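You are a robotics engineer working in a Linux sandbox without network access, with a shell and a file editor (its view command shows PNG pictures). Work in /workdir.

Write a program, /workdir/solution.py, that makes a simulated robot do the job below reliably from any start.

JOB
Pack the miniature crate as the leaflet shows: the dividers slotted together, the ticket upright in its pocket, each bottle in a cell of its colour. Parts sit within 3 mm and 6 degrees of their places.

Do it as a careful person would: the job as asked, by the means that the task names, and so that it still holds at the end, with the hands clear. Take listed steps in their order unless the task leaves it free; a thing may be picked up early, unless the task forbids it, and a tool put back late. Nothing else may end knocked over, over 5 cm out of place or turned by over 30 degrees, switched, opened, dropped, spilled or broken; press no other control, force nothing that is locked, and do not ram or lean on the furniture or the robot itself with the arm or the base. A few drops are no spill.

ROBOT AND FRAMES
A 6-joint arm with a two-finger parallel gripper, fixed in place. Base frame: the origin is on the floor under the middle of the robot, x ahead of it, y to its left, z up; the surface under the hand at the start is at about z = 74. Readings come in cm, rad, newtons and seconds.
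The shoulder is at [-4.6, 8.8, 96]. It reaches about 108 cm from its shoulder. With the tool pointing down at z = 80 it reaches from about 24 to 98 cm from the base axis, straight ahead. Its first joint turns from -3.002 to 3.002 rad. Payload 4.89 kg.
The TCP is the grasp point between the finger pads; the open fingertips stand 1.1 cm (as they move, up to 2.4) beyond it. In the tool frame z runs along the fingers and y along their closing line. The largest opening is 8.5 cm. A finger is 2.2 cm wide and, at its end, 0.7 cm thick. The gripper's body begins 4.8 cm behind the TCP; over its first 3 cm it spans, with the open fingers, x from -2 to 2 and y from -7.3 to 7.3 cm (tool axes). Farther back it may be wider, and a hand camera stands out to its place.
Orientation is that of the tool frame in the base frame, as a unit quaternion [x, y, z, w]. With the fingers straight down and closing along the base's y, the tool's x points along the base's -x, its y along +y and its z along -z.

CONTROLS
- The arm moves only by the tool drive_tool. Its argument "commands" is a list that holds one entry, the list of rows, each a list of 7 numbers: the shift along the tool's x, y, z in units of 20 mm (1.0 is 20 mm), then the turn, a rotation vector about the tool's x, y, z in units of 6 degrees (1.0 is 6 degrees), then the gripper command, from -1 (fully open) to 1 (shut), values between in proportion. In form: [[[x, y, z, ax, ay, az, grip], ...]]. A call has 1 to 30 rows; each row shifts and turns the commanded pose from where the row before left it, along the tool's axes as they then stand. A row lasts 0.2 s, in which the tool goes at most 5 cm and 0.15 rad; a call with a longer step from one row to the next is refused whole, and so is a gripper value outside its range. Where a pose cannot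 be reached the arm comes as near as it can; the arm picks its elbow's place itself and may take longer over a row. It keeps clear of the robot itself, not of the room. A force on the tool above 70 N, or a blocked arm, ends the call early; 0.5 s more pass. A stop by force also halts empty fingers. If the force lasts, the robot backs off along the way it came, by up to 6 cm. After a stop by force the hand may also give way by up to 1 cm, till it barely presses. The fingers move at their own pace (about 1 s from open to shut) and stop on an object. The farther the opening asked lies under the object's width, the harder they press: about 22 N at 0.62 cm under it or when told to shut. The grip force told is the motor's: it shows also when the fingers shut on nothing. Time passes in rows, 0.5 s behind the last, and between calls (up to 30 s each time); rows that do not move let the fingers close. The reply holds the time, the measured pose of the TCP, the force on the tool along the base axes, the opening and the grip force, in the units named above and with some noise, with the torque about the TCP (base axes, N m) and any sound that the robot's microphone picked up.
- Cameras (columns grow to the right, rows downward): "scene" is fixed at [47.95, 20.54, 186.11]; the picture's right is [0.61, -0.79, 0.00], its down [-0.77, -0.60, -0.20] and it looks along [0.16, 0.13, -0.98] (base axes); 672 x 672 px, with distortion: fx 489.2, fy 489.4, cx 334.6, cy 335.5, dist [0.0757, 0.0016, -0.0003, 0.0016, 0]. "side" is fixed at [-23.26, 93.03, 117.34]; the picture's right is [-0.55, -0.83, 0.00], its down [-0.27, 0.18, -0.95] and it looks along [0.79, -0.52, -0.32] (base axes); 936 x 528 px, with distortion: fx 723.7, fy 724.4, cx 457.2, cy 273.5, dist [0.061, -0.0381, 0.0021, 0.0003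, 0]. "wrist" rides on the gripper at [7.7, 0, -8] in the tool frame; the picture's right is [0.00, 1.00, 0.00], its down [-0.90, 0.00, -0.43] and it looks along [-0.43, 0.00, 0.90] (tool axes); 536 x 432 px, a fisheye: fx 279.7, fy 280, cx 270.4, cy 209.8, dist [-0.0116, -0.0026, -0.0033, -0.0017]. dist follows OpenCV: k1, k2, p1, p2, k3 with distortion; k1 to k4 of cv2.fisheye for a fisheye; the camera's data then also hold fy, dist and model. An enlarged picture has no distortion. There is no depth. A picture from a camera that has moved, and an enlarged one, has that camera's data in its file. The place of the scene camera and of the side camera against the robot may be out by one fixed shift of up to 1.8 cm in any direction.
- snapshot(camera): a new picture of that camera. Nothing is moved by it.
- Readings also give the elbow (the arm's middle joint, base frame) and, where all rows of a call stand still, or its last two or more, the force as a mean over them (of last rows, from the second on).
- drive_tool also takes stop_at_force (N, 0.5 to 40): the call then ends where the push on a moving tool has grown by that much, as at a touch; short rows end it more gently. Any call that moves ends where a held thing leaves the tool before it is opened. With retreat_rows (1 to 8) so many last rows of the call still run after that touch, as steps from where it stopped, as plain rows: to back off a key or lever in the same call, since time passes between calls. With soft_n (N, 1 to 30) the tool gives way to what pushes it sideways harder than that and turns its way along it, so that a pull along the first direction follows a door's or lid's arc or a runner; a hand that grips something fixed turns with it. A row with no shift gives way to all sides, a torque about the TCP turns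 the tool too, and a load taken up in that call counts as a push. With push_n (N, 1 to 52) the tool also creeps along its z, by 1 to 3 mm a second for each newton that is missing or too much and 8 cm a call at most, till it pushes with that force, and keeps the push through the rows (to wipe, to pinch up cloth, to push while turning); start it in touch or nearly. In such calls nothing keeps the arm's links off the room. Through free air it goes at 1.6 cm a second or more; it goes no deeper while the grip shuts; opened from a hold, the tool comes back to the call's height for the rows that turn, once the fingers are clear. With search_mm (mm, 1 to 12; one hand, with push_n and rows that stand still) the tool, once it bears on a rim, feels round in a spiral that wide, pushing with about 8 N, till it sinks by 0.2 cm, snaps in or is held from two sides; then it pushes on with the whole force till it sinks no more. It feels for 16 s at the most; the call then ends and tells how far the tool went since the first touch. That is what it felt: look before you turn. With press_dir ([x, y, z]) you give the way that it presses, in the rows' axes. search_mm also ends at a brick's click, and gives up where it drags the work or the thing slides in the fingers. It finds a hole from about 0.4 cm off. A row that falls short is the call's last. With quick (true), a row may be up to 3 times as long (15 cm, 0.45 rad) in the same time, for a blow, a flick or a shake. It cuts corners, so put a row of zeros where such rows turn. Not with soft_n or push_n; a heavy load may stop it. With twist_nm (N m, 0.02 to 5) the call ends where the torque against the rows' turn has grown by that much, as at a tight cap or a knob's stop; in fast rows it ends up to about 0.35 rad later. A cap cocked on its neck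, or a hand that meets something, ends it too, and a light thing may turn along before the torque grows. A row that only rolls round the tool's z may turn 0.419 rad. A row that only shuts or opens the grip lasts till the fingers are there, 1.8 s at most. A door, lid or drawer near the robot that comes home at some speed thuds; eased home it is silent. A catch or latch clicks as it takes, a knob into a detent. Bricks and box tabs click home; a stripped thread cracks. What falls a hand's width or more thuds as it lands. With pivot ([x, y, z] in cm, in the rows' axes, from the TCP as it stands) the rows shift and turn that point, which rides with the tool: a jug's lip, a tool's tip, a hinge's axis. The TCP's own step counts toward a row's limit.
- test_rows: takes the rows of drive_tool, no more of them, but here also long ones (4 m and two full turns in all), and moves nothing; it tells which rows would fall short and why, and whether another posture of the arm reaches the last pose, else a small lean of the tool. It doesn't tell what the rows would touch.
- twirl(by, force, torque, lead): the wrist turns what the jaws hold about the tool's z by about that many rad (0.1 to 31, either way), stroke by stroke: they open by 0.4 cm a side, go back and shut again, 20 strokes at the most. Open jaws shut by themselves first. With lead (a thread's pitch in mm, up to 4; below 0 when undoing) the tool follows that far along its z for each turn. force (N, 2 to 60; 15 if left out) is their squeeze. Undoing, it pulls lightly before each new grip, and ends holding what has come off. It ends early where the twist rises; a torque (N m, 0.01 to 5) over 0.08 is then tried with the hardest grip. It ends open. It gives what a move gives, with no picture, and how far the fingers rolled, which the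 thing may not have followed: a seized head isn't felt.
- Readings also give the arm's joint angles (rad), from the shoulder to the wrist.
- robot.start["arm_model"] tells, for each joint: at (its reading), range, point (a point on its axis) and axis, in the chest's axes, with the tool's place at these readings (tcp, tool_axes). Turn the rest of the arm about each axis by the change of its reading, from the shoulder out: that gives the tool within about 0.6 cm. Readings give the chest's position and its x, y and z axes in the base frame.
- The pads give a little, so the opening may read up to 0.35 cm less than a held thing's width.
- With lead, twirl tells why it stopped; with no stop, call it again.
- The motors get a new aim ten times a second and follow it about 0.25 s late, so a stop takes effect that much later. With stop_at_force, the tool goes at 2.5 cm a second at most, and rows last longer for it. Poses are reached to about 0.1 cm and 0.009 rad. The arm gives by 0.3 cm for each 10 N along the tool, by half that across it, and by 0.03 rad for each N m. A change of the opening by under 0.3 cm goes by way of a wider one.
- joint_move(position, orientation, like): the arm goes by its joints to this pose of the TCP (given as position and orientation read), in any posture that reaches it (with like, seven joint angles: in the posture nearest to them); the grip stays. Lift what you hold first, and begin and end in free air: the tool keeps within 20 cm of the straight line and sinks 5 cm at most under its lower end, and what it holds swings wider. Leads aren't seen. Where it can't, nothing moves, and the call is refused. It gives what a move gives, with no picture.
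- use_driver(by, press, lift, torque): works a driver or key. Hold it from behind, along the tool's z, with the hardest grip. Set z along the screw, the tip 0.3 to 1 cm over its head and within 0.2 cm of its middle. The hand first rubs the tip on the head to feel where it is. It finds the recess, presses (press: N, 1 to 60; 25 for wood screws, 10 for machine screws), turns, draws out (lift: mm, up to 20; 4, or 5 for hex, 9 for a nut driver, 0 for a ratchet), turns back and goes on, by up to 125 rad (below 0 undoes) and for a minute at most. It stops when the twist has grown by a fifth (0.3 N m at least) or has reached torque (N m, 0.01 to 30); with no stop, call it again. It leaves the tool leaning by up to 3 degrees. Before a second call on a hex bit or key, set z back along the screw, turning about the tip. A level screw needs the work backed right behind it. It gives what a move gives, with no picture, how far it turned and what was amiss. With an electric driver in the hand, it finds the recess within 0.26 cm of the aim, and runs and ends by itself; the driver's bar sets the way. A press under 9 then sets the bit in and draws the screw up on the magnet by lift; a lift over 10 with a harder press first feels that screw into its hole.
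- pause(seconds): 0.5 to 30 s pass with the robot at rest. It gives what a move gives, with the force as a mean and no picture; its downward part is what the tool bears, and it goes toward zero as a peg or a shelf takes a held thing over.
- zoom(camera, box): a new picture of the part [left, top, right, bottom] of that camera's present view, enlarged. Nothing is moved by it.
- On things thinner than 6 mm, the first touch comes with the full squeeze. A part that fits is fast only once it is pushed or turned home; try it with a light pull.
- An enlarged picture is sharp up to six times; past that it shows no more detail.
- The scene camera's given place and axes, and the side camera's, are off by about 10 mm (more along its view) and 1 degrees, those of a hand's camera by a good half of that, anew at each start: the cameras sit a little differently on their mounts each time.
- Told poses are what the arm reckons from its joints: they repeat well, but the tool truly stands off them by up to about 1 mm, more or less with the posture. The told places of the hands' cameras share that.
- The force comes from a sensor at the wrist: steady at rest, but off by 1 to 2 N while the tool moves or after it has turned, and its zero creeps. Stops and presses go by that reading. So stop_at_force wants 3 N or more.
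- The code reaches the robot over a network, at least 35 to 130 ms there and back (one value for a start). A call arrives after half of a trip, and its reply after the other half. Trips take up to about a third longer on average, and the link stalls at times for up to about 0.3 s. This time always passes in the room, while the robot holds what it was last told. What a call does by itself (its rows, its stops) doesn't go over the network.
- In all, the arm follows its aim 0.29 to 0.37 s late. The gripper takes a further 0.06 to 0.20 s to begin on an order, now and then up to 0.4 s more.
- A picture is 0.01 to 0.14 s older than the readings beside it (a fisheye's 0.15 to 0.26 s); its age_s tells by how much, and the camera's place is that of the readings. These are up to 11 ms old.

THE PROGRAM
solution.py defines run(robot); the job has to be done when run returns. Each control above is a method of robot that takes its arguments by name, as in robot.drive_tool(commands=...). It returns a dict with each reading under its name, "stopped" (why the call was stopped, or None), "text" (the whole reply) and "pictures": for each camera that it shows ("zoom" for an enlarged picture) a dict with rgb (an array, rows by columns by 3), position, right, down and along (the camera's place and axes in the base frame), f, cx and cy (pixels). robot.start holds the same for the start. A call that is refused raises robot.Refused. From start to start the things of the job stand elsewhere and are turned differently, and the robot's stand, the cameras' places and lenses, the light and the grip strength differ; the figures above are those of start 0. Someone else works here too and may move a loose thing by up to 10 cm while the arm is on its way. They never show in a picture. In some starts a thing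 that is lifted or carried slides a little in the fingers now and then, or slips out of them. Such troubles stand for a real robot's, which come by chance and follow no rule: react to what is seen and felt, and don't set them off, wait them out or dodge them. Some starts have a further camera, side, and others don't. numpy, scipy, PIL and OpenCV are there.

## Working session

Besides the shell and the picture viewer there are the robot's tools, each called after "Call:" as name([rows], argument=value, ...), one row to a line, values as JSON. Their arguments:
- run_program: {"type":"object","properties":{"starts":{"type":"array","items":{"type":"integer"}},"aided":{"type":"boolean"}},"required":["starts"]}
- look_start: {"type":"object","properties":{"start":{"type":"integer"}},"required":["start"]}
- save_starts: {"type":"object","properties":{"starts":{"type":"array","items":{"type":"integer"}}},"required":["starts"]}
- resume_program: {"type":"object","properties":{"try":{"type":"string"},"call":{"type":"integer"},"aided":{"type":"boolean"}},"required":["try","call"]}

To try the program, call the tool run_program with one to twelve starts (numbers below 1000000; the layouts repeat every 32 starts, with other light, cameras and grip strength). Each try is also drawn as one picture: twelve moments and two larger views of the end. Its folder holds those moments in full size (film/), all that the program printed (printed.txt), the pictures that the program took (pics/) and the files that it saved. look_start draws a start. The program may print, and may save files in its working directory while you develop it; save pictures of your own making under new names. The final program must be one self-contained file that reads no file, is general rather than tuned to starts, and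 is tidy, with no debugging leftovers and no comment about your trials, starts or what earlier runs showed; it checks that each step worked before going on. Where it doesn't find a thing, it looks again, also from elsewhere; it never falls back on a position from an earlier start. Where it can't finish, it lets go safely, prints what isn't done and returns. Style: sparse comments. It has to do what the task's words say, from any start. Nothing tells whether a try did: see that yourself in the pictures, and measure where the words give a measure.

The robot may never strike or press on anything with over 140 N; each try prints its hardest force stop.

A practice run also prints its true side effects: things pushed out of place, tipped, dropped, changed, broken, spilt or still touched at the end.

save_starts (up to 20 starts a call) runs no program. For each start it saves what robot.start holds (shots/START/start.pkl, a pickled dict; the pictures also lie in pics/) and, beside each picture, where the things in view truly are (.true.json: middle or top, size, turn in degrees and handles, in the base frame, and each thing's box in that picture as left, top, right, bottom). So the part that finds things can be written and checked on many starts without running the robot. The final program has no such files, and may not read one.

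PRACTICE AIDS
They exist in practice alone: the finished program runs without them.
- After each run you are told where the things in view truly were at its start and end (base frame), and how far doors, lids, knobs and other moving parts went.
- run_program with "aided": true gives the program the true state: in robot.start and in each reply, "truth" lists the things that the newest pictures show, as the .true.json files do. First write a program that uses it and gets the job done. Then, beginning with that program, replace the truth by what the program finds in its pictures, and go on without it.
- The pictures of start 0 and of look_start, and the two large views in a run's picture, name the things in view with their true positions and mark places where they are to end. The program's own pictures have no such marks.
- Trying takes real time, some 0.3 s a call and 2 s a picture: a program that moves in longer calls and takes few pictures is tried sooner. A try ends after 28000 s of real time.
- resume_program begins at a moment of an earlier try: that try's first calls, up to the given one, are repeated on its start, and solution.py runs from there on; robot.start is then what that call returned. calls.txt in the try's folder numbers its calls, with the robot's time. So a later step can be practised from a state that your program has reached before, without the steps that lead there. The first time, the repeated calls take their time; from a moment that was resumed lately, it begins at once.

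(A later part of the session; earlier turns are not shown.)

```bash
cd /workdir/dev; cat p4_bench.py
```

```text
# Looking about, and moving among what has been seen

class Bench:
    def __init__(self, robot):
        self.robot = robot
        self.arm = Arm(robot)
        self.kin, self.home = self.arm.kin, self.arm.pose
        self.lenses = {name: View(robot.start["pictures"][name]) for name in ("scene", "wrist")}
        self.mount = self.arm.pose.inverse() * self.lenses["wrist"].told
        self.error = {name: np.zeros(6) for name in self.lenses}
        self.table = {}
        self.crate = self.rack = self.leaflet = None
        self.parts = [Part(LONG, 5, 0, PITCH / 2), Part(LONG, 4, 0, -PITCH / 2), Part(SHORT, 3, 0, 0, np.pi / 2),
                      Part(SHORT, 2, PITCH, 0, np.pi / 2), Part(SHORT, 1, -PITCH, 0, np.pi / 2), Part(TICKET, 0, 0, POCKET_Y)]
        self.bottles = []
        self.packed = {}
        self.load = self.held = self.source = self.dropped = None

    def camera(self, name):
        view = self.lenses[name]
        if name == "wrist":
            view.told = self.arm.pose * self.mount
        return view.corrected(self.error[name])

    def look(self, name="wrist", points=None, box=None):
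        """A picture, enlarged to the given points or box if there are any."""
        if points is not None:
            pixels = self.camera(name).project(points)
            box = np.r_[pixels.min(0) - 6, pixels.max(0) + 6]
        if box is None:
            picture = self.robot.snapshot(camera=name)["pictures"][name]
        else:
            size = np.array(self.lenses[name].rgb.shape[1::-1])
            half = np.maximum((np.array(box[2:]) - box[:2]) / 2, size[0] / 12)
            middle = np.clip((np.array(box[2:]) + box[:2]) / 2, 20, size - 20)
            box = np.r_[np.maximum(middle - half, 0), np.minimum(middle + half, size)]
            picture = self.robot.zoom(camera=name, box=[int(v) for v in box])["pictures"]["zoom"]
        table = self.table.get(name)
        if table is None and self.crate:
            table = self.table[name] = table_colour(View(picture), self.crate.p, 13, 30)
        if table is None:
            table = table_colour(View(picture), self.arm.pose.p, 0, 45)
        if table is None:
            raise Mishap("the table is not in view")
        #D
        self.log_picture(name, picture, table)
        #E
        view = Picture(picture, table, self.error[name])
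        view.hand = [self.arm.pose(piece) for piece in hand_pieces(self.arm.width)[:8]] if name == "wrist" else []
        return view

    #D
    def log_picture(self, name, picture, table):
        import pickle
        self.count = getattr(self, 'count', 0) + 1
        self.truth = self.robot.last.get('truth')
        pr = lambda p: None if p is None else (p.p, p.R)
        meta = dict(name=name, pic={k: v for k, v in picture.items()}, table=table, error=self.error[name].copy(),
                    tool=(self.arm.pose.p, self.arm.pose.R), width=self.arm.width, truth=self.truth, tag=getattr(self, 'tag', ''),
                    crate=pr(self.crate), rack=pr(self.rack), leaflet=pr(self.leaflet), held=pr(self.held), call=self.robot.calls,
                    parts=[(p.place, pr(p.pose)) for p in self.parts], bottles=[(b.colour, pr(b.pose)) for b in self.bottles], packed={k: b.colour for k, b in self.packed.items()})
        meta['pic']['rgb'] = None
        meta['sum'] = int(picture['rgb'].astype(np.int64).sum())
        pickle.dump(meta, open('meta_%03d.pkl' % self.count, 'wb'))
        dbg('  pic', self.count, name, meta['tag'], 'call', self.robot.calls)

    def log_truth(self, word, near):
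        things = self.truth.get('things') if isinstance(self.truth, dict) else self.truth
        for t in things or []:
            if word in t['name'] and np.linalg.norm(np.array(t['centre']) - near) < 2:
                dbg('    truth', t['name'], t['centre'], 'off', np.round(np.array(t['centre']) - near, 2), 'yaw', t['yaw'], 'tilt', t['tilt'])
    #E

    def obstacles(self, without=None):
        things = [thing for thing in [*self.parts, *self.bottles, *self.packed.values()]
                  if thing.pose and thing is not without and thing is not self.load]
        fixed = [(self.crate, CRATE_SKIN), (self.rack, RACK_SKIN), (self.leaflet, LEAFLET_SKIN)]
        return np.concatenate([np.zeros((0, 3))] + [thing.pose(thing.skin) for thing in things]
                              + [pose(skin) for pose, skin in fixed if pose])

    def room(self, pose, opening, obstacles):
        return min(clearance(pose, opening, obstacles), self.kin.wrist_clearance(pose, obstacles))

    def shortfall(self, pose):
        """How much higher the hand and its load have to be to pass over standing bottles."""
        lack = HAND_HEIGHT - pose(np.concatenate(hand_pieces(self.arm.opening)))[:, 2].min()
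        if self.load:
            lack = max(lack, CARRY_HEIGHT - (pose * self.held)(self.load.skin)[:, 2].min())
        return max(0.0, lack)

    def aloft(self, pose):
        for _ in range(2):
            pose = pose.shifted(self.shortfall(self.kin.eased(pose)) * UP)
        return self.kin.eased(pose)

    def travel(self, goal, rest=2):
        """Up and across, round the robot's body and the leaflet if need be, to the goal or to carrying height above it."""
        arm, obstacles = self.arm, self.obstacles()
        start, end = self.aloft(arm.aim), self.aloft(goal)
        dip = max(self.shortfall(pose) for pose in arm.path([end], 4.0, start))
        start, end = (self.kin.eased(pose.shifted(dip * UP)) for pose in (start, end))
        radius = lambda pose: np.hypot(*pose.p[:2])
        inwards = lambda pose, by: pose.shifted(by * unit(at_height(-pose.p, 0)))
        least, line = min(BODY_RADIUS, radius(start), radius(end)), arm.path([end], 4.0, start)
        wide = [inwards(pose, min(0, radius(pose) - least - 3)) for pose in (line[len(line) // 3], line[2 * len(line) // 3])]
        routes = [[end], [*wide, end]]
        for back in (6, 14, 24):
            a, b = (inwards(pose, min(back, radius(pose) - least)) for pose in (start, end))
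            routes += [[a, end], [b, end], [a, b, end]]
        room = lambda legs: min(min(self.room(pose, arm.opening, obstacles), radius(pose) - least + 3)
                                for pose in arm.path(legs, 4.0, start))
        legs = next((legs for legs in routes if room(legs) > 0.9), None) or max(routes, key=room)
        dbg('route', routes.index(legs), round(room(legs), 2))
        if room(legs) < min(0.2, self.room(start, arm.opening, obstacles) - 0.2) or not self.kin.reaches(end, spare=0):
            raise Blocked("there is no free way for the hand")
        legs = [start] * int(start.p[2] > arm.aim.p[2] + 0.2) + legs
        arm.move(*legs, step=3.0 if self.load else 4.5, rest=rest)

    def view_from(self, eye, yaws, lean=0.0):
        """Brings the hand camera to a point, facing the yaw that takes the least turn; tells whether it got there."""
        poses = [self.kin.eased(Pose(eye - tool(yaw, lean) @ HAND_CAMERA, tool(yaw, lean))) for yaw in np.atleast_1d(yaws)]
        roll = self.kin.solve(self.arm.aim)[1]
        self.arm.opening = FULL_OPEN
        for pose in sorted(poses, key=lambda pose: abs(self.kin.solve(pose)[1] - roll)):
            with contextlib.suppress(Blocked):
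                self.travel(pose)
                return True
        return False

    def lookouts(self):
        """Pictures of the table from both cameras, with the arm in one place after another."""
        yield self.look("scene")
        home = bearing((self.crate or self.arm.pose).p - self.kin.foot)
        for radius, turn in ((48, -0.9), (62, -0.6), (48, -0.2), (66, -0.2), (62, 0.2), (62, 0.55), (48, 0.8)):
            if self.view_from(at_height(self.kin.foot + radius * heading(home + turn), TABLE + 40), home + turn):
                yield self.look("scene")
                yield self.look("wrist")

    def locate_crate(self):
        self.tag = 'crate'
        for view in self.lookouts():
            crate = find_crate(view, self.kin.foot + [35, 0, 0], 110)
            if crate:
                self.crate = crate if crate.R[:, 1] @ crate.p > 0 else crate * HALF_TURN
                if self.calibrate(view):
                    return
                self.crate, self.table = None, {}
        raise Trouble("the crate was not found")

    def calibrate(self, first):
        """Finds the crate's exact place and how the cameras truly sit, from several views of its rim."""
        rough, flat = self.crate, np.array([3, 3, 0, 0, 0, 0.2])
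        self.view_from(rough([0, -3, 32]), rough.yaw + np.pi / 2)
        view = self.look()
        crate = find_crate(view, rough.p, 25)
        if not crate:
            return False
        crate = standing(*crate.p, rough.yaw + wrap(crate.yaw - rough.yaw, np.pi))
        self.crate = Fit([view], [(CRATE, "dark")], crate, flat, (1.5, 0.8, 0.5), crate_edges).pose
        views = []
        for turn, rise, aside in ((0, 27, 0), (0, 18, -7), (0, 18, 7), (1, 18, 0), (-1, 18, 0)):
            yaw = self.crate.yaw + np.pi / 2 * (1 + turn)
            self.view_from(self.crate([aside, 0, RIM + rise]) - heading(yaw) * (CRATE_HALF[1 - abs(turn)] - 2.8), yaw)
            views.append(self.look(points=self.crate(CRATE[1::2] * [1.2, 1.25, 1])))
        fit = Fit(views, [(CRATE, "dark")], self.crate, flat, (1.5, 1.0, 0.7, 0.4, 0.2, 0.12), crate_edges,
                  np.array([0.5, 0.5, 1.0, 0.01, 0.01, 0.01]), np.zeros(6))
        dbg('calib', np.round(fit.pose.p, 3), np.degrees(fit.pose.yaw), np.round(fit.error, 4).tolist(), fit.support)
        if fit.support < 0.7:
            return False
        self.front, self.crate, self.error["wrist"] = fit.pose, fit.pose, fit.error
        dbg('pocket', views[0].corrected(fit.error).share("table", self.crate(POCKET_LIP)))
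        if views[0].corrected(fit.error).share("table", self.crate(POCKET_LIP)) > 0.7:
            self.crate = self.crate * HALF_TURN
        if not first.hand:
            mine = Fit([first], [(CRATE, "dark")], rough, flat, (1.2, 0.8)).pose
            turn = rot(wrap(self.crate.yaw - mine.yaw, np.pi) * UP)
            error = first.told.inverse() * Pose(self.crate.p, turn) * Pose(-mine.p) * first.told
            self.error["scene"] = np.r_[error.p, turn_of(error.R)]
            dbg('scene error', self.error['scene'].round(3))
        return True

    def read_plan(self):
        self.tag = 'leaflet'
        for x, y, z, lean in ((4, 7, 31, 0.15), (14, 5, 30, 0.2), (-8, 5, 30, 0.2), (0, -6, 26, 0.6), (25, -20, 36, 0.6), (-25, -20, 36, 0.6)):
            self.view_from(self.front([x, y, z]), self.front.yaw + np.pi / 2, lean)
            for name in ("wrist", "scene"):
                for patch in colourful_patch(self.look(name)):
                    reading = read_leaflet(self.look(name, box=patch), self.crate)
                    if reading and all(reading[0].count(colour) == 4 for colour in COLOURS):
                        plan, self.leaflet = reading
                        dbg('plan', plan, (self.front.inverse() * self.leaflet).p.round(1), np.degrees(self.leaflet.yaw))
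                        return plan
        raise Trouble("the leaflet could not be read")

    def locate_rack(self):
        self.tag = 'rack'
        racked = [part for part in self.parts if part.place == "rack"]
        for view in self.lookouts():
            centre = find_patch(view, view.mask("wood"), self.crate, 20)
            if centre is not None:
                yaw = bearing(centre - self.kin.foot)
                self.view_from(at_height(centre, TABLE + 30) - heading(yaw) * 9, yaw)
                rack = find_rack(self.look(points=at_height(centre, TABLE) + lathe([(0, 18), (7, 18)])), centre, racked)
                if rack:
                    return self.set_rack(rack)
        raise Trouble("the rack was not found")

    def set_rack(self, rack):
        self.rack = rack
        for part in self.parts:
            if part.place == "rack":
                part.pose = rack * part.slot

    def refit_rack(self, views, cover=()):
        """Corrects the rack's pose, and tells whether it is where it was thought to be."""
        plates = [*cover, *(part.pose(part.plate.corners) for part in self.parts if part.place == "rack")]
        fit = Fit(views, [(RACK, "wood")], self.rack, np.array([0.5, 0.5, 0, 0, 0, 0.05]), (0.55, 0.3, 0.15, 0.1),
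                  lambda view, pose, points, tint: ~hidden(view, points, plates))
        dbg('rack refit', fit.shift.round(2), round(fit.support, 2))
        if fit.support > 0.35:
            self.set_rack(fit.pose)
        return fit.support > 0.35

    def over_crate(self, point, margin=0.0):
        return (abs(self.crate.inverse()(point)[:2]) < CRATE_HALF + margin).all()

    def packed_caps(self):
        return [bottle.pose(CAP) for bottle in self.packed.values()]

    def notice_bottles(self, view):
        """Brings the list of loose bottles up to date with a picture, and returns those that it shows."""
        seen, leaflet = [], self.leaflet(LEAFLET_SKIN)
        for found in find_bottles(view, TABLE, self.packed_caps() + [leaflet]):
            drawn = self.leaflet.inverse()(found.middle)[1] > -1.7 and covered(view, found.middle, leaflet, 1.0)
            if drawn or self.over_crate(found.middle):
                continue
            known = [bottle for bottle in self.bottles if bottle.colour == found.colour and bottle not in seen
                     and flat_distance(bottle.middle, found.middle) < 3]
            seen.append(known[0] if known else found)
            seen[-1].pose = found.pose
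            self.bottles = [bottle for bottle in self.bottles if bottle not in known] + seen[-1:]
        for bottle in [bottle for bottle in self.bottles if bottle not in seen]:
            if view.share("table", bottle.pose(lathe([(z, 0.6) for z in (6.5, 8, 9.5)], 6))) > 0.8:
                self.bottles.remove(bottle)
        dbg('bottles seen', len(seen), 'known', len(self.bottles), 'packed', len(self.packed))
        return seen

    def survey(self):
        """Looks about until every bottle is accounted for, or there is nowhere left to look from."""
        self.tag = 'survey'
        overview = self.look("scene", points=self.front(box((-30, 58), (-26, 36), (0, 10))))
        for view in itertools.chain([overview], self.lookouts()):
            self.notice_bottles(view)
            known = [bottle.colour for bottle in [*self.bottles, *self.packed.values()]]
            if all(known.count(colour) >= 4 for colour in COLOURS):
                return

    def refit_crate(self, view, cover=()):
        keep = lambda view, pose, points, tint: crate_edges(view, pose, points, tint) & ~hidden(view, points, cover)
        fit = Fit([view], [(CRATE, "dark")], self.crate, np.array([0.2, 0.2, 0, 0, 0, 0.02]), (0.4, 0.2, 0.12), keep)
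        dbg('crate refit', fit.shift.round(3), round(fit.support, 2), len(fit.marks))
        if fit.support > 0.5:
            self.crate = fit.pose

    def look_into_crate(self, turn=0):
        """A picture from above; with a turn, one from a little aside."""
        eye = self.crate(5 * heading(0.8 + 2 * turn) * bool(turn) + (RIM + 20) * UP)
        self.view_from(eye, self.crate.yaw + np.arange(4) * np.pi / 2, -0.2)
        view = self.look(points=self.crate(CRATE * [1.2, 1.3, 1.8]))
        self.refit_crate(view, [bottle.pose(BOTTLE_HULL) for bottle in self.packed.values()])
        return view
```

```bash
cd /workdir/dev; sed -n 1,290p p5_job.py
```

```text
# Handling

class Hands(Bench):
    def take(self, thing, grip, opening, width):
        """From above the thing: straddles it, grips it and checks that it is as wide as it should be."""
        arm, grasp = self.arm, thing.pose * grip
        above = self.kin.eased(grasp.shifted(3.6 * UP))
        if np.linalg.norm(turn_of(arm.aim.R.T @ above.R)) > 0.35 or flat_distance(arm.aim.p, above.p) > 2.5:
            self.travel(above, rest=0)
        arm.opening = opening
        arm.move(above, step=2.5, rest=1)
        blocked = arm.move(grasp, step=0.5, touch=6) and arm.pose.p[2] > grasp.p[2] + 0.3
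        if blocked or abs(arm.fingers(0) - width) > 0.12 + 0.1 * width:
            arm.fingers(opening)
            arm.move(above, step=1.5)
            raise Mishap(f"the fingers missed the {thing.name}")
        self.hold(thing, arm.pose.inverse() * thing.pose, 0.35 * width)

    def hold(self, thing, held, least_width):
        self.load, self.held, self.source = thing, held, thing.pose
        self.arm.least_width = least_width

    def bring(self, pose, **options):
        """Moves the held thing to a pose."""
        return self.arm.move(pose * self.held.inverse(), **options)

    def gap(self, seat):
        return (self.arm.pose * self.held).p[2] - seat.p[2]

    def let_go(self, opening, way=UP):
        self.load.pose = self.arm.pose * self.held
        self.load = self.held = None
        self.arm.fingers(opening)
        self.arm.move(self.kin.eased(self.arm.aim.shifted(4 * way)), step=1.5, free=False)

    def lower_onto(self, pose):
        """Carries the held thing to a pose and lowers it till it bears on what is there."""
        self.travel(pose * self.held.inverse(), rest=0)
        self.bring(pose.shifted(3 * UP), step=1.5)
        self.bring(pose.shifted(-1.2 * UP), step=0.2, touch=5)

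    def passable(self, poses, opening, obstacles, margin=0.2):
        """Whether the hand can come down to the first of the poses and go through them all."""
        poses = [*poses[::-1], *(self.kin.eased(poses[0].shifted(rise * UP)) for rise in (2, 4, 7))]
        return self.kin.reaches(*poses) and all(self.room(pose, opening, obstacles) > margin for pose in poses)

    def free_place(self, opening, *choices):
        """A pose for the held thing, from the first choice of poses that fits a bare spot of the table with room for the hand."""
        self.arm.move(self.aloft(self.arm.aim), step=1.5)
        view, obstacles = self.look("scene"), self.obstacles()
        spots = sorted(self.front(box(span(-24, 24, 3), span(-21, 9, 3), (0,))), key=lambda spot: flat_distance(spot, self.front([0, -15, 0])))
        roll = self.kin.solve(self.arm.aim)[1]
        for poses, margin, spot in itertools.product(choices, (4.0, 2.0), spots):
            options = [pose.shifted(spot) for pose in poses]
            for pose in sorted(options, key=lambda pose: abs(self.kin.solve(pose * self.held.inverse())[1] - roll)):
                hand, shadow = pose * self.held.inverse(), pose(self.load.skin[::3]) * [1, 1, 0]
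                around = at_height(hand.p, TABLE) + lathe([(0, margin), (0, 1.75 * margin)])
                if (min(view.share("table", shadow + TABLE * UP), view.share("table", around)) > 0.95
                        and cdist(shadow, obstacles * [1, 1, 0]).min() > margin
                        and self.kin.reaches(hand) and self.passable([hand.shifted(UP)], opening, obstacles, 1.05)):
                    return pose
        raise Trouble("there is no free place on the table")

    def set_down(self, *choices):
        thing, opening = self.load, self.arm.width + 1.4
        place = self.free_place(opening, *choices)
        self.lower_onto(place)
        self.let_go(opening, -self.arm.aim.R[:, 2])
        thing.pose = place

    def put_back(self):
        thing = self.load
        self.lower_onto(self.source)
        self.let_go(self.arm.width + 0.9)
        thing.pose = self.source

    def note_drop(self):
        if isinstance(self.load, Part):
            self.load.pose = (self.arm.pose * self.held).at(TABLE + 6)
        else:
            self.dropped = self.load
        self.load = self.held = None


STEEP, FLAT, PINCH_LEAN = 0.6, 0.99, 0.3


def edge_grip(x, depth, flip, lean):
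    """A grip across a plate's thickness, in its frame, with the fingertips that deep below the top edge."""
    R = tool(flip, lean)
    return Pose(np.array([x, 0, 1.1 * abs(np.sin(lean)) - depth]) - fingertip(0) * R[:, 2], R)


def flat_pose(plate, middle, yaw):
    """A plate lying flat, its top edge towards yaw."""
    return Pose(middle, rot((yaw + np.pi / 2) * UP) @ rot([np.pi / 2, 0, 0])) * Pose(-plate.middle)


class Fallen(Hands):
    """Gets a plate that leans or lies back into the fingers. Where a finger fits under its top edge it is hooked
    there; a flat one is first laid over a ledge, and one that allows neither is pushed to where it does."""

    def locate_plate(self, part):
        plate = part.plate
        self.tag = 'fallen'

        def known():
            wood = [self.rack(RACK)] + [other.pose(other.plate.corners) for other in self.parts if other is not part]
            return [bottle.pose(BOTTLE_HULL) for bottle in self.bottles] + wood * (plate is not TICKET)

        sightings = (find_patch(view, stray_map(view, plate, known() + [self.leaflet(LEAFLET_SKIN)]), self.crate, 5)
                     for view in self.lookouts())
        for attempt, centre in enumerate(itertools.chain([part.pose(plate.middle)], sightings)):
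            views = []
            for yaw in self.rack.yaw + 0.3 + 0.6 * attempt + np.arange(4 * (centre is not None)) * np.pi / 2:
                if self.view_from(at_height(centre, TABLE + 26) - 13.5 * heading(yaw), yaw, 0.1):
                    views.append(self.look(points=at_height(centre, TABLE) + lathe([(0, 14), (7, 14)])))
                    self.notice_bottles(views[-1])
            if len(views) < 2:
                continue
            if flat_distance(centre, self.rack.p) < 20 and not self.refit_rack(views):
                self.locate_rack()
                self.refit_rack(views)
            pose = find_plate(views, plate, centre, known())
            if pose:
                dbg('NOTE found', plate.name, self.rack.inverse()(pose(plate.middle)).round(1), 'slope', np.degrees(np.arcsin(pose.R[2, 2])).round(), 'roll', pose.R[2, 0].round(2))
                self.log_truth(plate.name, pose(plate.middle))
                part.pose = flat_pose(plate, pose(plate.middle), bearing(pose.R[:, 2])) if pose.R[2, 1] > 0.9993 else pose
                self.refit_rack(views, [pose(plate.corners)])
                return
        raise Trouble(f"the {part.name} was not found")

    def plan_hook(self, plate, pose, obstacles):
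        """How far the plate has to be raised, the opening, the grip and the hand's way: under the top edge,
        then up until shutting the fingers lays the plate along the pads."""
        end = plate.length / 2 - 1.2
        raised = lambda angle: pose * Pose(plate.foot, rot([-angle, 0, 0])) * Pose(-plate.foot)
        options = itertools.product(np.radians([0, 15, 30, 38, 45, 52]), (0, -end, end), (0, -0.3, 0.3), (2.1, 1.6), (0, np.pi))
        for rise, x, lean, depth, flip in sorted(options, key=lambda o: o[0] + 0.1 * abs(o[1]) + abs(o[2]) - 0.5 * o[3]):
            R = raised(rise).R
            if R[2, 2] < 0.5 or R[2, 1] < -0.1:
                continue
            opening = max(1.5, 0.5 + (0.8 + depth * np.sin(rise)) / np.cos(rise))
            grip, play = edge_grip(x, depth, flip, lean), (opening - plate.thickness) / 2
            way = [Pose(pose.p, R) * grip.shifted([0, play - 0.5, back]) for back in (depth + 1.5, 1.5, 0)]
            for angle in np.linspace(0, max(0, rise - play / plate.height), 4) if rise else ():
                way.append(Pose(raised(angle).p, R) * grip.shifted([0, play, 0]))
            if self.passable(way, opening, obstacles):
                dbg('hook plan rise', np.degrees(rise).round(), 'x', x, 'lean', lean, 'depth', depth, 'opening', round(opening, 1))
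                return rise + abs(lean) - depth, opening, grip, way
        return None

    def hook(self, part, edge):
        """Takes the plate by one of its edges; False if there is no room."""
        arm, plate = self.arm, part.plate
        plan = self.plan_hook(plate, part.pose * edge, self.obstacles(part))
        if not plan:
            return False
        _, opening, grip, way = plan
        dbg('NOTE hook')
        self.travel(way[0], rest=0)
        arm.opening = opening
        arm.move(way[0], step=1.5, rest=3)
        if not arm.move(way[2], step=0.4, touch=6):
            arm.move(*way[2:], step=0.4, touch=8)
            if 0.4 * plate.thickness < arm.fingers(0) < plate.thickness + 0.2:
                self.hold(part, (edge * grip).inverse(), 0.35 * plate.thickness)
                return True
            arm.fingers(opening)
        arm.move(arm.aim * Pose([0, 0, -3.5]), step=1.0)
        raise Mishap(f"the fingers missed the fallen {part.name}")

    def lay_down(self):
        """Lays the held plate on the table, as flat as the grip allows."""
        dbg('NOTE lay down')
        inward = self.held.R[2]
        far_edge = max(self.load.plate.edges, key=lambda edge: edge.R[:, 2] @ inward)
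        tilted = Pose(np.zeros(3), rot([np.pi / 2 + 0.8 * (abs(inward[1]) < 0.5), 0, 0])) * far_edge.inverse()
        self.set_down([standing(0, 0, 0.15, yaw) * tilted for yaw in self.crate.yaw + np.arange(12) * np.pi / 6])

    def pinches(self, plate, pose, obstacles):
        """The grips across a low plate's narrow way, with the corners of the fingertips, that the hand has room for."""
        crosswise = plate.length < plate.height
        if pose.R[2, 1] < (0.7 if crosswise else FLAT):
            return {}
        along = np.array([0, 0, 1.0] if crosswise else [PITCH / 2, 0, 0])
        middle = plate.middle + [0, 1.1 * np.sin(PINCH_LEAN) - plate.thickness / 2, 0]
        turns = [rot([-np.pi / 2, 0, 0]) @ tool(flip + crosswise * np.pi / 2, lean) for lean in (-PINCH_LEAN, PINCH_LEAN) for flip in (0, np.pi)]
        grips = [Pose(middle + side * along - fingertip(plate.narrow) * R[:, 2], R) for side in (0, 1, -1) for R in turns]
        return {i: grip for i, grip in enumerate(grips)
                if self.passable([(pose * grip).shifted(0.3 * UP)], plate.narrow + 0.9, obstacles, 0.1)}

    def ledges(self, plate, obstacles):
        """Poses in which the plate lies firmly on the rack, the crate or the plates in them, its top edge jutting out."""
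        for (base, half), side in itertools.product([(self.rack, RACK_HALF), (self.rack, (SHORT.length / 2, RACK_HALF[1])),
                                                     (self.rack, (LONG.length / 2, RACK_HALF[1])), (self.crate, CRATE_HALF)], range(4)):
            edge = base * standing(0, 0, 0, side * np.pi / 2)
            for along in (0, 2, -2, 4, -4, 6, -6, 8, -8)[:9 if base is self.rack and side % 2 == 0 else 1]:
                middle = edge([half[side % 2] + 2.0 - plate.height / 2, along, 0])
                out, aside, z = Pose(middle, edge.R).inverse()(obstacles).T
                beyond = np.maximum(abs(out) - plate.height / 2, abs(aside) - plate.length / 2)
                top = z[beyond < 0.4].max(initial=0)
                bearing_points = np.float32(np.c_[out, aside][(beyond < -0.15) & (z > top - 0.12)])
                foot = bearing_points[bearing_points[:, 0] < 0.9 - plate.height / 2, 1]
                if (len(foot) and foot.min() < -1 and foot.max() > 1
                        and cv2.pointPolygonTest(cv2.convexHull(bearing_points), (0, 0), True) > 0.45):
                    yield flat_pose(plate, middle + (top + plate.thickness / 2) * UP, edge.yaw)

    def lay_on_ledge(self, part):
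        arm, plate, obstacles = self.arm, part.plate, self.obstacles(part)
        grips = self.pinches(plate, part.pose, obstacles)
        if not grips:
            return False
        options = []
        for ledge in self.ledges(plate, obstacles):
            shared = grips.keys() & self.pinches(plate, ledge, obstacles).keys()
            plan = shared and self.plan_hook(plate, ledge, obstacles)
            if plan:
                options.append((plan[0], grips[min(shared)], ledge))
        if not options:
            raise Trouble(f"there is no ledge from which to take the fallen {part.name}")
        _, grip, ledge = min(options, key=lambda option: option[0])
        dbg('NOTE pinch; ledge', self.rack.inverse()(ledge(plate.middle)).round(1), self.crate.inverse()(ledge(plate.middle)).round(1))
        grasp, opening = part.pose * grip, plate.narrow + 0.9
        self.travel(grasp, rest=0)
        arm.opening = opening
        arm.move(grasp.shifted(1.2 * UP), step=1.5, rest=3)
        if arm.move(grasp.shifted(-0.6 * UP), step=0.15, touch=6):
            arm.move(arm.aim.shifted((fingertip(opening) - fingertip(plate.narrow)) * grasp.R[:, 2] - 0.06 * UP), rest=1, free=False)
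        if arm.fingers(plate.narrow - 0.7) < plate.narrow - 0.35:
            arm.fingers(opening)
            raise Mishap(f"the fingers missed the fallen {part.name}")
        self.hold(part, arm.pose.inverse() * part.pose, plate.narrow - 0.45)
        arm.move(arm.aim.shifted(UP), step=0.4, free=False)
        self.lower_onto(ledge)
        self.let_go(opening)
        return True

    def strokes(self, plate, pose):
        """Pushes of the shut fingertips against an edge of the plate or on its face, the shortest first:
        where they start, the stroke, whether it is on the face, and where the plate should end."""
        lowest, middle = pose(plate.corners)[:, 2].min(), pose(plate.middle)
        flat = flat_pose(plate, at_height(middle, lowest + 0.2), bearing(pose.R[:, 2]))
        sides = [side * plate.length / 2 * pose.R[:, 0] for side in (1, -1)]
        sides += [side * plate.height / 2 * pose.R[:, 2] for side in (1, -1) if pose.R[2, 1] > 0.8]
        drags = [heading(pose.yaw + turn) for turn in np.arange(16) * np.pi / 8 if pose.R[2, 1] > 0.96]
        below = 0.14 * plate.height * pose.R[:, 2] * np.sign(pose.R[2, 2]) * (pose.R[2, 1] <= 0.8)
        for length in (2, 3.3, 4.3, 5.4, 8, 12, 16):
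            for side in sides:
                way, edge = -unit(at_height(side, 0)), middle + side - below
                spot = at_height(edge - 1.9 * way, max(lowest + 0.5, edge[2] - 0.7))
                yield spot, (length + 0.7) * way, False, (flat if side[2] > 0.3 else pose).shifted(length * way)
            for way in sorted(drags, key=lambda way: way @ (pose.p - self.kin.foot)):
                if way @ pose.R[:, 1] > -0.02:
                    yield middle + 0.6 * UP, 1.6 * length * way, True, flat.shifted(length * way)

    def fingertip_way(self, spot, stroke, yaw, obstacles):
        """The hand's poses for a stroke of the shut fingertips, or None if there is no room for them."""
        tips = [spot + share * stroke for share in span(0, 1, 2.0 / np.linalg.norm(stroke))]
        for turn in np.array([1, -1, 0, 2]) * np.pi / 2:
            R = max((self.kin.eased(Pose(tip + 3 * UP, tool(yaw + turn))).R for tip in tips), key=lambda R: R[2, 2])
            way = [Pose(tip - fingertip(0) * R[:, 2], R) for tip in tips]
            if self.passable(way, 0, obstacles, 0.1):
                return way
        return None

    def plan_shove(self, part, tried):
        """The shortest new stroke after which the plate can be taken, or else the longest that there is room for."""
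        plate, pose, obstacles = part.plate, part.pose, self.obstacles(part)
        local = pose.inverse()(obstacles) - plate.middle - [0, 1, 0]
        in_the_way = lambda shift: (abs(local - shift @ pose.R) < [plate.length / 2 + 0.2, 0.65, plate.height / 2 + 0.2]).all(1).sum()
        plan = None
        for spot, stroke, on_face, end in self.strokes(plate, pose):
            if any(flat_distance(spot, there) < 1 and unit(stroke) @ unit(before) > 0.9 for there, before in tried):
                continue
            if max(in_the_way(share * stroke) for share in span(0, 1, 0.1)) > in_the_way(0 * stroke) + 2:
                continue
            way = self.fingertip_way(spot, stroke, pose.yaw, obstacles)
            if way:
                plan = spot, way, on_face, end
                if self.plan_hook(plate, end, obstacles) if end.R[2, 2] > STEEP else self.pinches(plate, end, obstacles):
                    break
        return plan

    def shove(self, part, tried):
        arm, plan = self.arm, self.plan_shove(part, tried)
        if not plan:
            raise Mishap(f"the fallen {part.name} cannot be taken")
```

```bash
cd /workdir/dev; sed -n 290,520p p5_job.py
```

```text
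            raise Mishap(f"the fallen {part.name} cannot be taken")
        spot, way, on_face, end = plan
        stroke = way[-1].p - way[0].p
        tried.append((spot, stroke))
        dbg('NOTE shove on_face', on_face, stroke.round(1))
        self.travel(way[0], rest=0)
        arm.opening = 0
        arm.move(way[0].shifted(2.5 * UP), step=1.0, rest=3)
        low = on_face or spot[2] < part.pose(part.plate.corners)[:, 2].min() + 0.55
        if arm.move(way[0].shifted(-1.2 * low * UP), step=0.2, touch=6) and not on_face:
            arm.move(arm.aim.shifted(0.12 * UP), rest=1, free=False)
        arm.move(arm.aim.shifted(stroke), step=0.4, rest=2, **({"push": 4} if on_face else {"touch": 8}))
        arm.move(self.kin.eased(arm.aim.shifted(4 * UP)), step=1.0)
        part.pose = end


class Plates(Fallen):
    def plate_grips(self, plate):
        """Grips on the top edge in the plate's frame, each with a cost that is least for the firmest."""
        depths = (2.1,) if plate is TICKET else (3.0, 2.2, 1.5)
        for lean in np.radians([0, -10, 10, -20, 20, -30, -40, -50]):
            for depth, flip in itertools.product(depths, (0, np.pi)):
                slant = (depth - 1.1 * abs(np.sin(lean))) * np.tan(lean) * (0.5 if plate is LONG else 1)
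                x = np.cos(flip) * (1.55 if plate is TICKET else slant)
                yield abs(lean) + 0.1 * (lean > 0) - 0.15 * depth, edge_grip(x, depth, flip, lean)

    def plan_plate(self, part):
        """The best grip and seat (a divider fits either way round) that are within reach and clear of all else."""
        obstacles = self.obstacles(part)
        seats = [part.seat] if part.plate is TICKET and part.place == "rack" else [part.seat, part.seat * HALF_TURN]
        roll = self.kin.solve(self.arm.aim)[1]
        options = []
        for (cost, grip), seat, tilt in itertools.product(self.plate_grips(part.plate), seats, (0, 0.07, -0.07, 0.14, -0.14, 0.24, -0.24)):
            tilted = Pose([0, 0, -1], rot([tilt, 0, 0])) * Pose([0, 0, 1]) * grip
            a, b = part.pose * tilted, self.crate * seat * grip
            if self.kin.reaches(a, a.shifted(1.5 * UP), b, b.shifted(9 * UP)):
                turns = abs(self.kin.solve(a)[1] - self.kin.solve(b)[1]) + 0.5 * abs(self.kin.solve(a)[1] - roll)
                options.append((cost + 8 * abs(tilt) + 0.03 * turns, grip, tilted, seat))
        for _, grip, tilted, seat in sorted(options, key=lambda option: option[0]):
            if min(self.room(part.pose * tilted, 2.0, obstacles), self.room(self.crate * seat * grip, 1.2, obstacles)) > 0.12:
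                dbg('plan', part.name, grip.p.round(2), 'lean', np.degrees(np.arccos(-grip.R[2, 2])).round(), 'tilt', turn_of(grip.R.T @ tilted.R).round(2))
                return grip, tilted, seat
        raise Trouble(f"the {part.name} is out of reach")

    def see_standing(self, part, leeway):
        """Looks at a plate from above and corrects its pose; tells whether it stands there, give or take the leeway."""
        plate = part.plate
        self.arm.opening = 6.0
        self.travel(part.pose * self.plan_plate(part)[1])
        self.tag = plate.name + ' hover'
        view = self.look(points=part.pose(plate.corners * [1 + 3.5 / plate.length, 15, 1]))
        showing = plate.upper(plate.height - (RACK_TOP - RACK_FLOOR) * (plate is TICKET))
        fit = Fit([view], showing, part.pose, np.array([1.0, 0.6, 0.03, 0.02, 0, 0.04]), (1.0, 0.8, 0.6, 0.3, 0.15), in_sight)
        dbg('plate', plate.name, np.round(fit.shift, 3), round(fit.support, 2), np.round(fit.pose.p, 2), np.degrees(fit.pose.yaw))
        self.log_truth(plate.name, fit.pose([0, 0, -plate.height / 2]))
        stands = fit.support > 0.55 and cdist(fit.pose(plate.corners), part.pose(plate.corners)).diagonal().max() < leeway
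        if stands:
            part.pose = standing(*fit.pose([0, 0, -plate.height + 1])[:2], part.pose.p[2], fit.pose.yaw)
        return stands

    def pick_plate(self, part):
        """Takes the plate, wherever it is, and returns the way round in which it is to sit in the crate."""
        if self.load and self.held.R[2, 2] < -0.5 and part.refusals % 4 < 3:
            return self.regrip(part)
        if self.load:
            self.lay_down()
        if part.place == "rack" and not self.see_standing(part, 0.7):
            self.locate_rack()
            if not self.see_standing(part, 1.2):
                part.place = "loose"
        shoves = []
        for _ in range(12 * (part.place == "loose")):
            self.locate_plate(part)
            if part.pose.R[2, 2] > 0.997:
                break
            if self.hook(part, part.plate.edges[0]):
                return self.regrip(part)
            if self.lay_on_ledge(part):
                continue
            if any(self.hook(part, edge) for edge in part.plate.edges[1:]):
                self.lay_down()
            else:
                self.shove(part, shoves)
        if part.pose.R[2, 2] <= 0.997:
            raise Mishap(f"the {part.name} stays out of reach")
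        grip, tilted, seat = self.plan_plate(part)
        part.place = "loose"
        self.take(part, tilted, 2.0, part.plate.thickness)
        self.held = grip.inverse()
        self.arm.move(self.kin.eased(self.arm.aim.shifted(2.0 * UP)), step=0.7, free=False)
        return seat

    def regrip(self, part):
        """Stands the held plate on the table between the loosened fingers, which levels it, and grips it anew."""
        arm, plate = self.arm, part.plate
        place = self.free_place(1.0, [standing(0, 0, plate.height, yaw) for yaw in self.crate.yaw + np.arange(8) * np.pi / 4])
        self.lower_onto(place)
        dbg('NOTE regrip', round(self.gap(place), 2))
        part.pose = place
        grip, _, seat = self.plan_plate(part)
        if (place * grip).R[:, 1] @ arm.pose.R[:, 1] < 0:
            part.pose = place * HALF_TURN
        self.load = self.held = None
        arm.fingers(plate.thickness + 0.45)
        arm.move(part.pose * grip, step=0.5, rest=2, touch=8)
        if arm.fingers(0) < 0.4 * plate.thickness:
            raise Mishap(f"the fingers lost the {part.name}")
        self.hold(part, arm.aim.inverse() * part.pose, 0.35 * plate.thickness)
        return seat

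    def check_held_plate(self, seat, slack):
        """One picture of the held plate and the crate together, so that the camera's errors cancel.
        Tells whether the plate was about where it was thought to be."""
        plate = self.load.plate
        pose = self.aloft(seat * self.held.inverse())
        eye = pose(HAND_CAMERA)
        end = min(((pose * self.held)([side * plate.length / 2, 0, -plate.height]) for side in (-1, 1)), key=lambda p: flat_distance(p, eye))
        backdrop = eye + (end - eye) * (TABLE + 3.4 - eye[2]) / (end[2] - eye[2])
        wanted = np.clip(self.crate.inverse()(eye + seat.p - backdrop)[:2], 3 - CRATE_HALF, CRATE_HALF - 3)
        self.travel(pose.shifted((self.crate([*wanted, 0]) - eye) * [1, 1, 0]))
        expected = self.arm.pose * self.held
        self.tag = plate.name + ' check'
        view = self.look(points=np.r_[self.crate(CRATE * [1.1, 1.15, 1]), expected(plate.corners * [1.1, 1, 0.5])])
        wood = [part.pose(part.plate.corners) for part in self.parts if part.place == "crate" and plate is not TICKET]
        fit = Fit([view], plate.upper(plate.height), expected, np.array([slack, 0.05, 0.2, 0.01, 0.003, 0.01]),
                  (4 * slack, 0.3, 0.15, 0.1), lambda view, pose, points, tint: ~hidden(view, points, wood))
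        dbg('held', plate.name, fit.shift.round(3), round(fit.support, 2))
        self.log_truth(plate.name, fit.pose([0, 0, -plate.height / 2]))
        if fit.support > 0.5:
            self.held = self.held.nudged(fit.shift * [1, 1, 0, 1, 0, 1])
        self.refit_crate(view, [fit.pose(plate.corners)])
        return abs(fit.shift[0]) < 0.45

    def feel(self, seat, zero):
        """The force on the held plate in the seat's axes, and its moment about the middle of the lower edge."""
        force, torque = np.split(self.arm.wrench - zero, 2)
        middle = (self.arm.pose * self.held)([0, 0, -self.load.plate.height])
        return force @ seat.R, (torque + np.cross(self.arm.pose.p - middle, force)) @ seat.R[:, 1]

    def feel_way_in(self, seat, top, mouth, inside):
        """Lowers the plate in small steps, giving way wherever it catches. top, mouth and inside are heights over the
        seat: where it is free, where it can first catch, and where it is guided. Returns the corrected seat or None."""
        arm, plate, height = self.arm, self.load.plate, mouth + 0.5
        self.bring(seat.shifted(top * UP), step=1.5, rest=2)
        if self.bring(seat.shifted(height * UP), step=0.14, touch=3):
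            height = self.gap(seat) + 0.5
        self.bring(seat.shifted(height * UP), rest=3, free=False)
        zero, offset, catches, guesses = arm.wrench, np.zeros(3), 0, 0
        while height > inside:
            height -= 0.14
            self.bring(seat * Pose(offset + height * UP), rest=2, free=False)
            force, moment = self.feel(seat, zero)
            dbg('   feel', round(height, 2), offset.round(2), force.round(1), round(moment, 1), (seat.inverse() * arm.pose * self.held).p.round(2))
            if force[2] < 2.4:
                if np.linalg.norm(force) < 0.8:
                    arm.trust_reading()
                    zero = 0.7 * zero + 0.3 * arm.wrench
                offset[:2] += 0.025 * np.sign(force[:2]) * np.maximum(abs(force[:2]) - 0.8, 0)
                continue
            catches += 1
            if catches > 10 or abs(offset).max() > 0.7:
                return None
            height = self.gap(seat) + 0.28
            self.bring(seat * Pose(offset + height * UP), rest=1, free=False)
            cue = np.array([force[0] + moment / (plate.length / 2) * (plate is not TICKET), force[1]]) / force[2]
            if (abs(cue) > (0.5, 0.4)).any():
                offset[:2] += 0.09 * np.sign(cue) * (abs(cue) > (0.5, 0.4))
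            else:
                guesses += 1
                side = np.sign(moment + 1e-3) if guesses == 1 else -side
                offset[int(plate is not TICKET)] = side * 0.13 * ((guesses + 1) // 2)
            self.bring(seat * Pose(offset + height * UP), rest=1)
        return seat * Pose(offset)

    def insert_plate(self, seat):
        """Tells whether the held plate went home."""
        plate = self.load.plate
        if plate is TICKET:
            outward, below_rim = -self.crate.R[:, 1], RIM - POCKET_FLOOR - 0.3
            past_rim = seat.shifted(0.3 * outward + below_rim * UP)
            self.bring(past_rim.shifted(3.5 * UP), step=1.5, rest=1)
            if self.bring(past_rim, step=0.25, touch=4):
                return False
            seat = self.feel_way_in(seat.shifted(0.04 * outward), below_rim, POCKET_TOP - POCKET_FLOOR, 1.3)
        else:
            mouth = (RIM if plate is LONG else GRID_TOP - 0.2) - FLOOR
            seat = self.feel_way_in(seat, mouth + 3.0, mouth, RIM - FLOOR - 0.9)
        for force in (6, 14) if seat else ():
            self.bring(seat.shifted(-0.15 * UP), step=0.3, touch=force)
            dbg('gap', self.gap(seat))
            if self.gap(seat) < 0.8:
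                break
        return bool(seat) and self.gap(seat) < (1.2 if plate is TICKET else 2.5)

    def seated(self, part, view):
        seat, plate = self.crate * part.seat, part.plate
        cover = [bottle.pose(BOTTLE_HULL) for bottle in self.packed.values()]
        top_edge = lambda view, pose, points, tint: (pose.inverse()(points)[:, 2] > -0.1) & ~hidden(view, points, cover)
        fit = Fit([view], plate.upper(0.5), seat, np.array([0.1, 0.15, 0.3, 0, 0.04, 0.01]), (0.4, 0.2, 0.1), top_edge)
        edge = fit.pose(box(span(0.3, plate.length - 0.3) - plate.length / 2, (0,), (0,)))
        shows = (sample(view.tint(plate.tint), view.project(edge)) > LEAST_STEP[plate.tint]).mean()
        dbg('seated', part.name, fit.shift.round(3), round(fit.support, 2), round(shows, 2))
        self.log_truth(part.name, seat([0, 0, -part.plate.height / 2]))
        return shows > 0.7 and fit.support > 0.3 and abs(fit.shift[2]) < 0.35 and abs(fit.shift[4]) < 0.05

    def fit_plate(self, part):
        slack = 0.15 if part.place == "rack" else 0.3
        seat = self.pick_plate(part)
        for _ in range(4):
            if self.check_held_plate(self.crate * seat, slack):
                break
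        if not self.insert_plate(self.crate * seat):
            part.refusals += 1
            raise Mishap(f"the {part.name} does not enter")
        self.let_go(1.2)
        self.tag = part.name + ' placed'
        if not any(self.seated(part, self.look_into_crate(turn)) for turn in (0, 1, 2)):
            raise Mishap(f"the {part.name} is not seated")
        part.pose, part.place = self.crate * part.seat, "crate"
```

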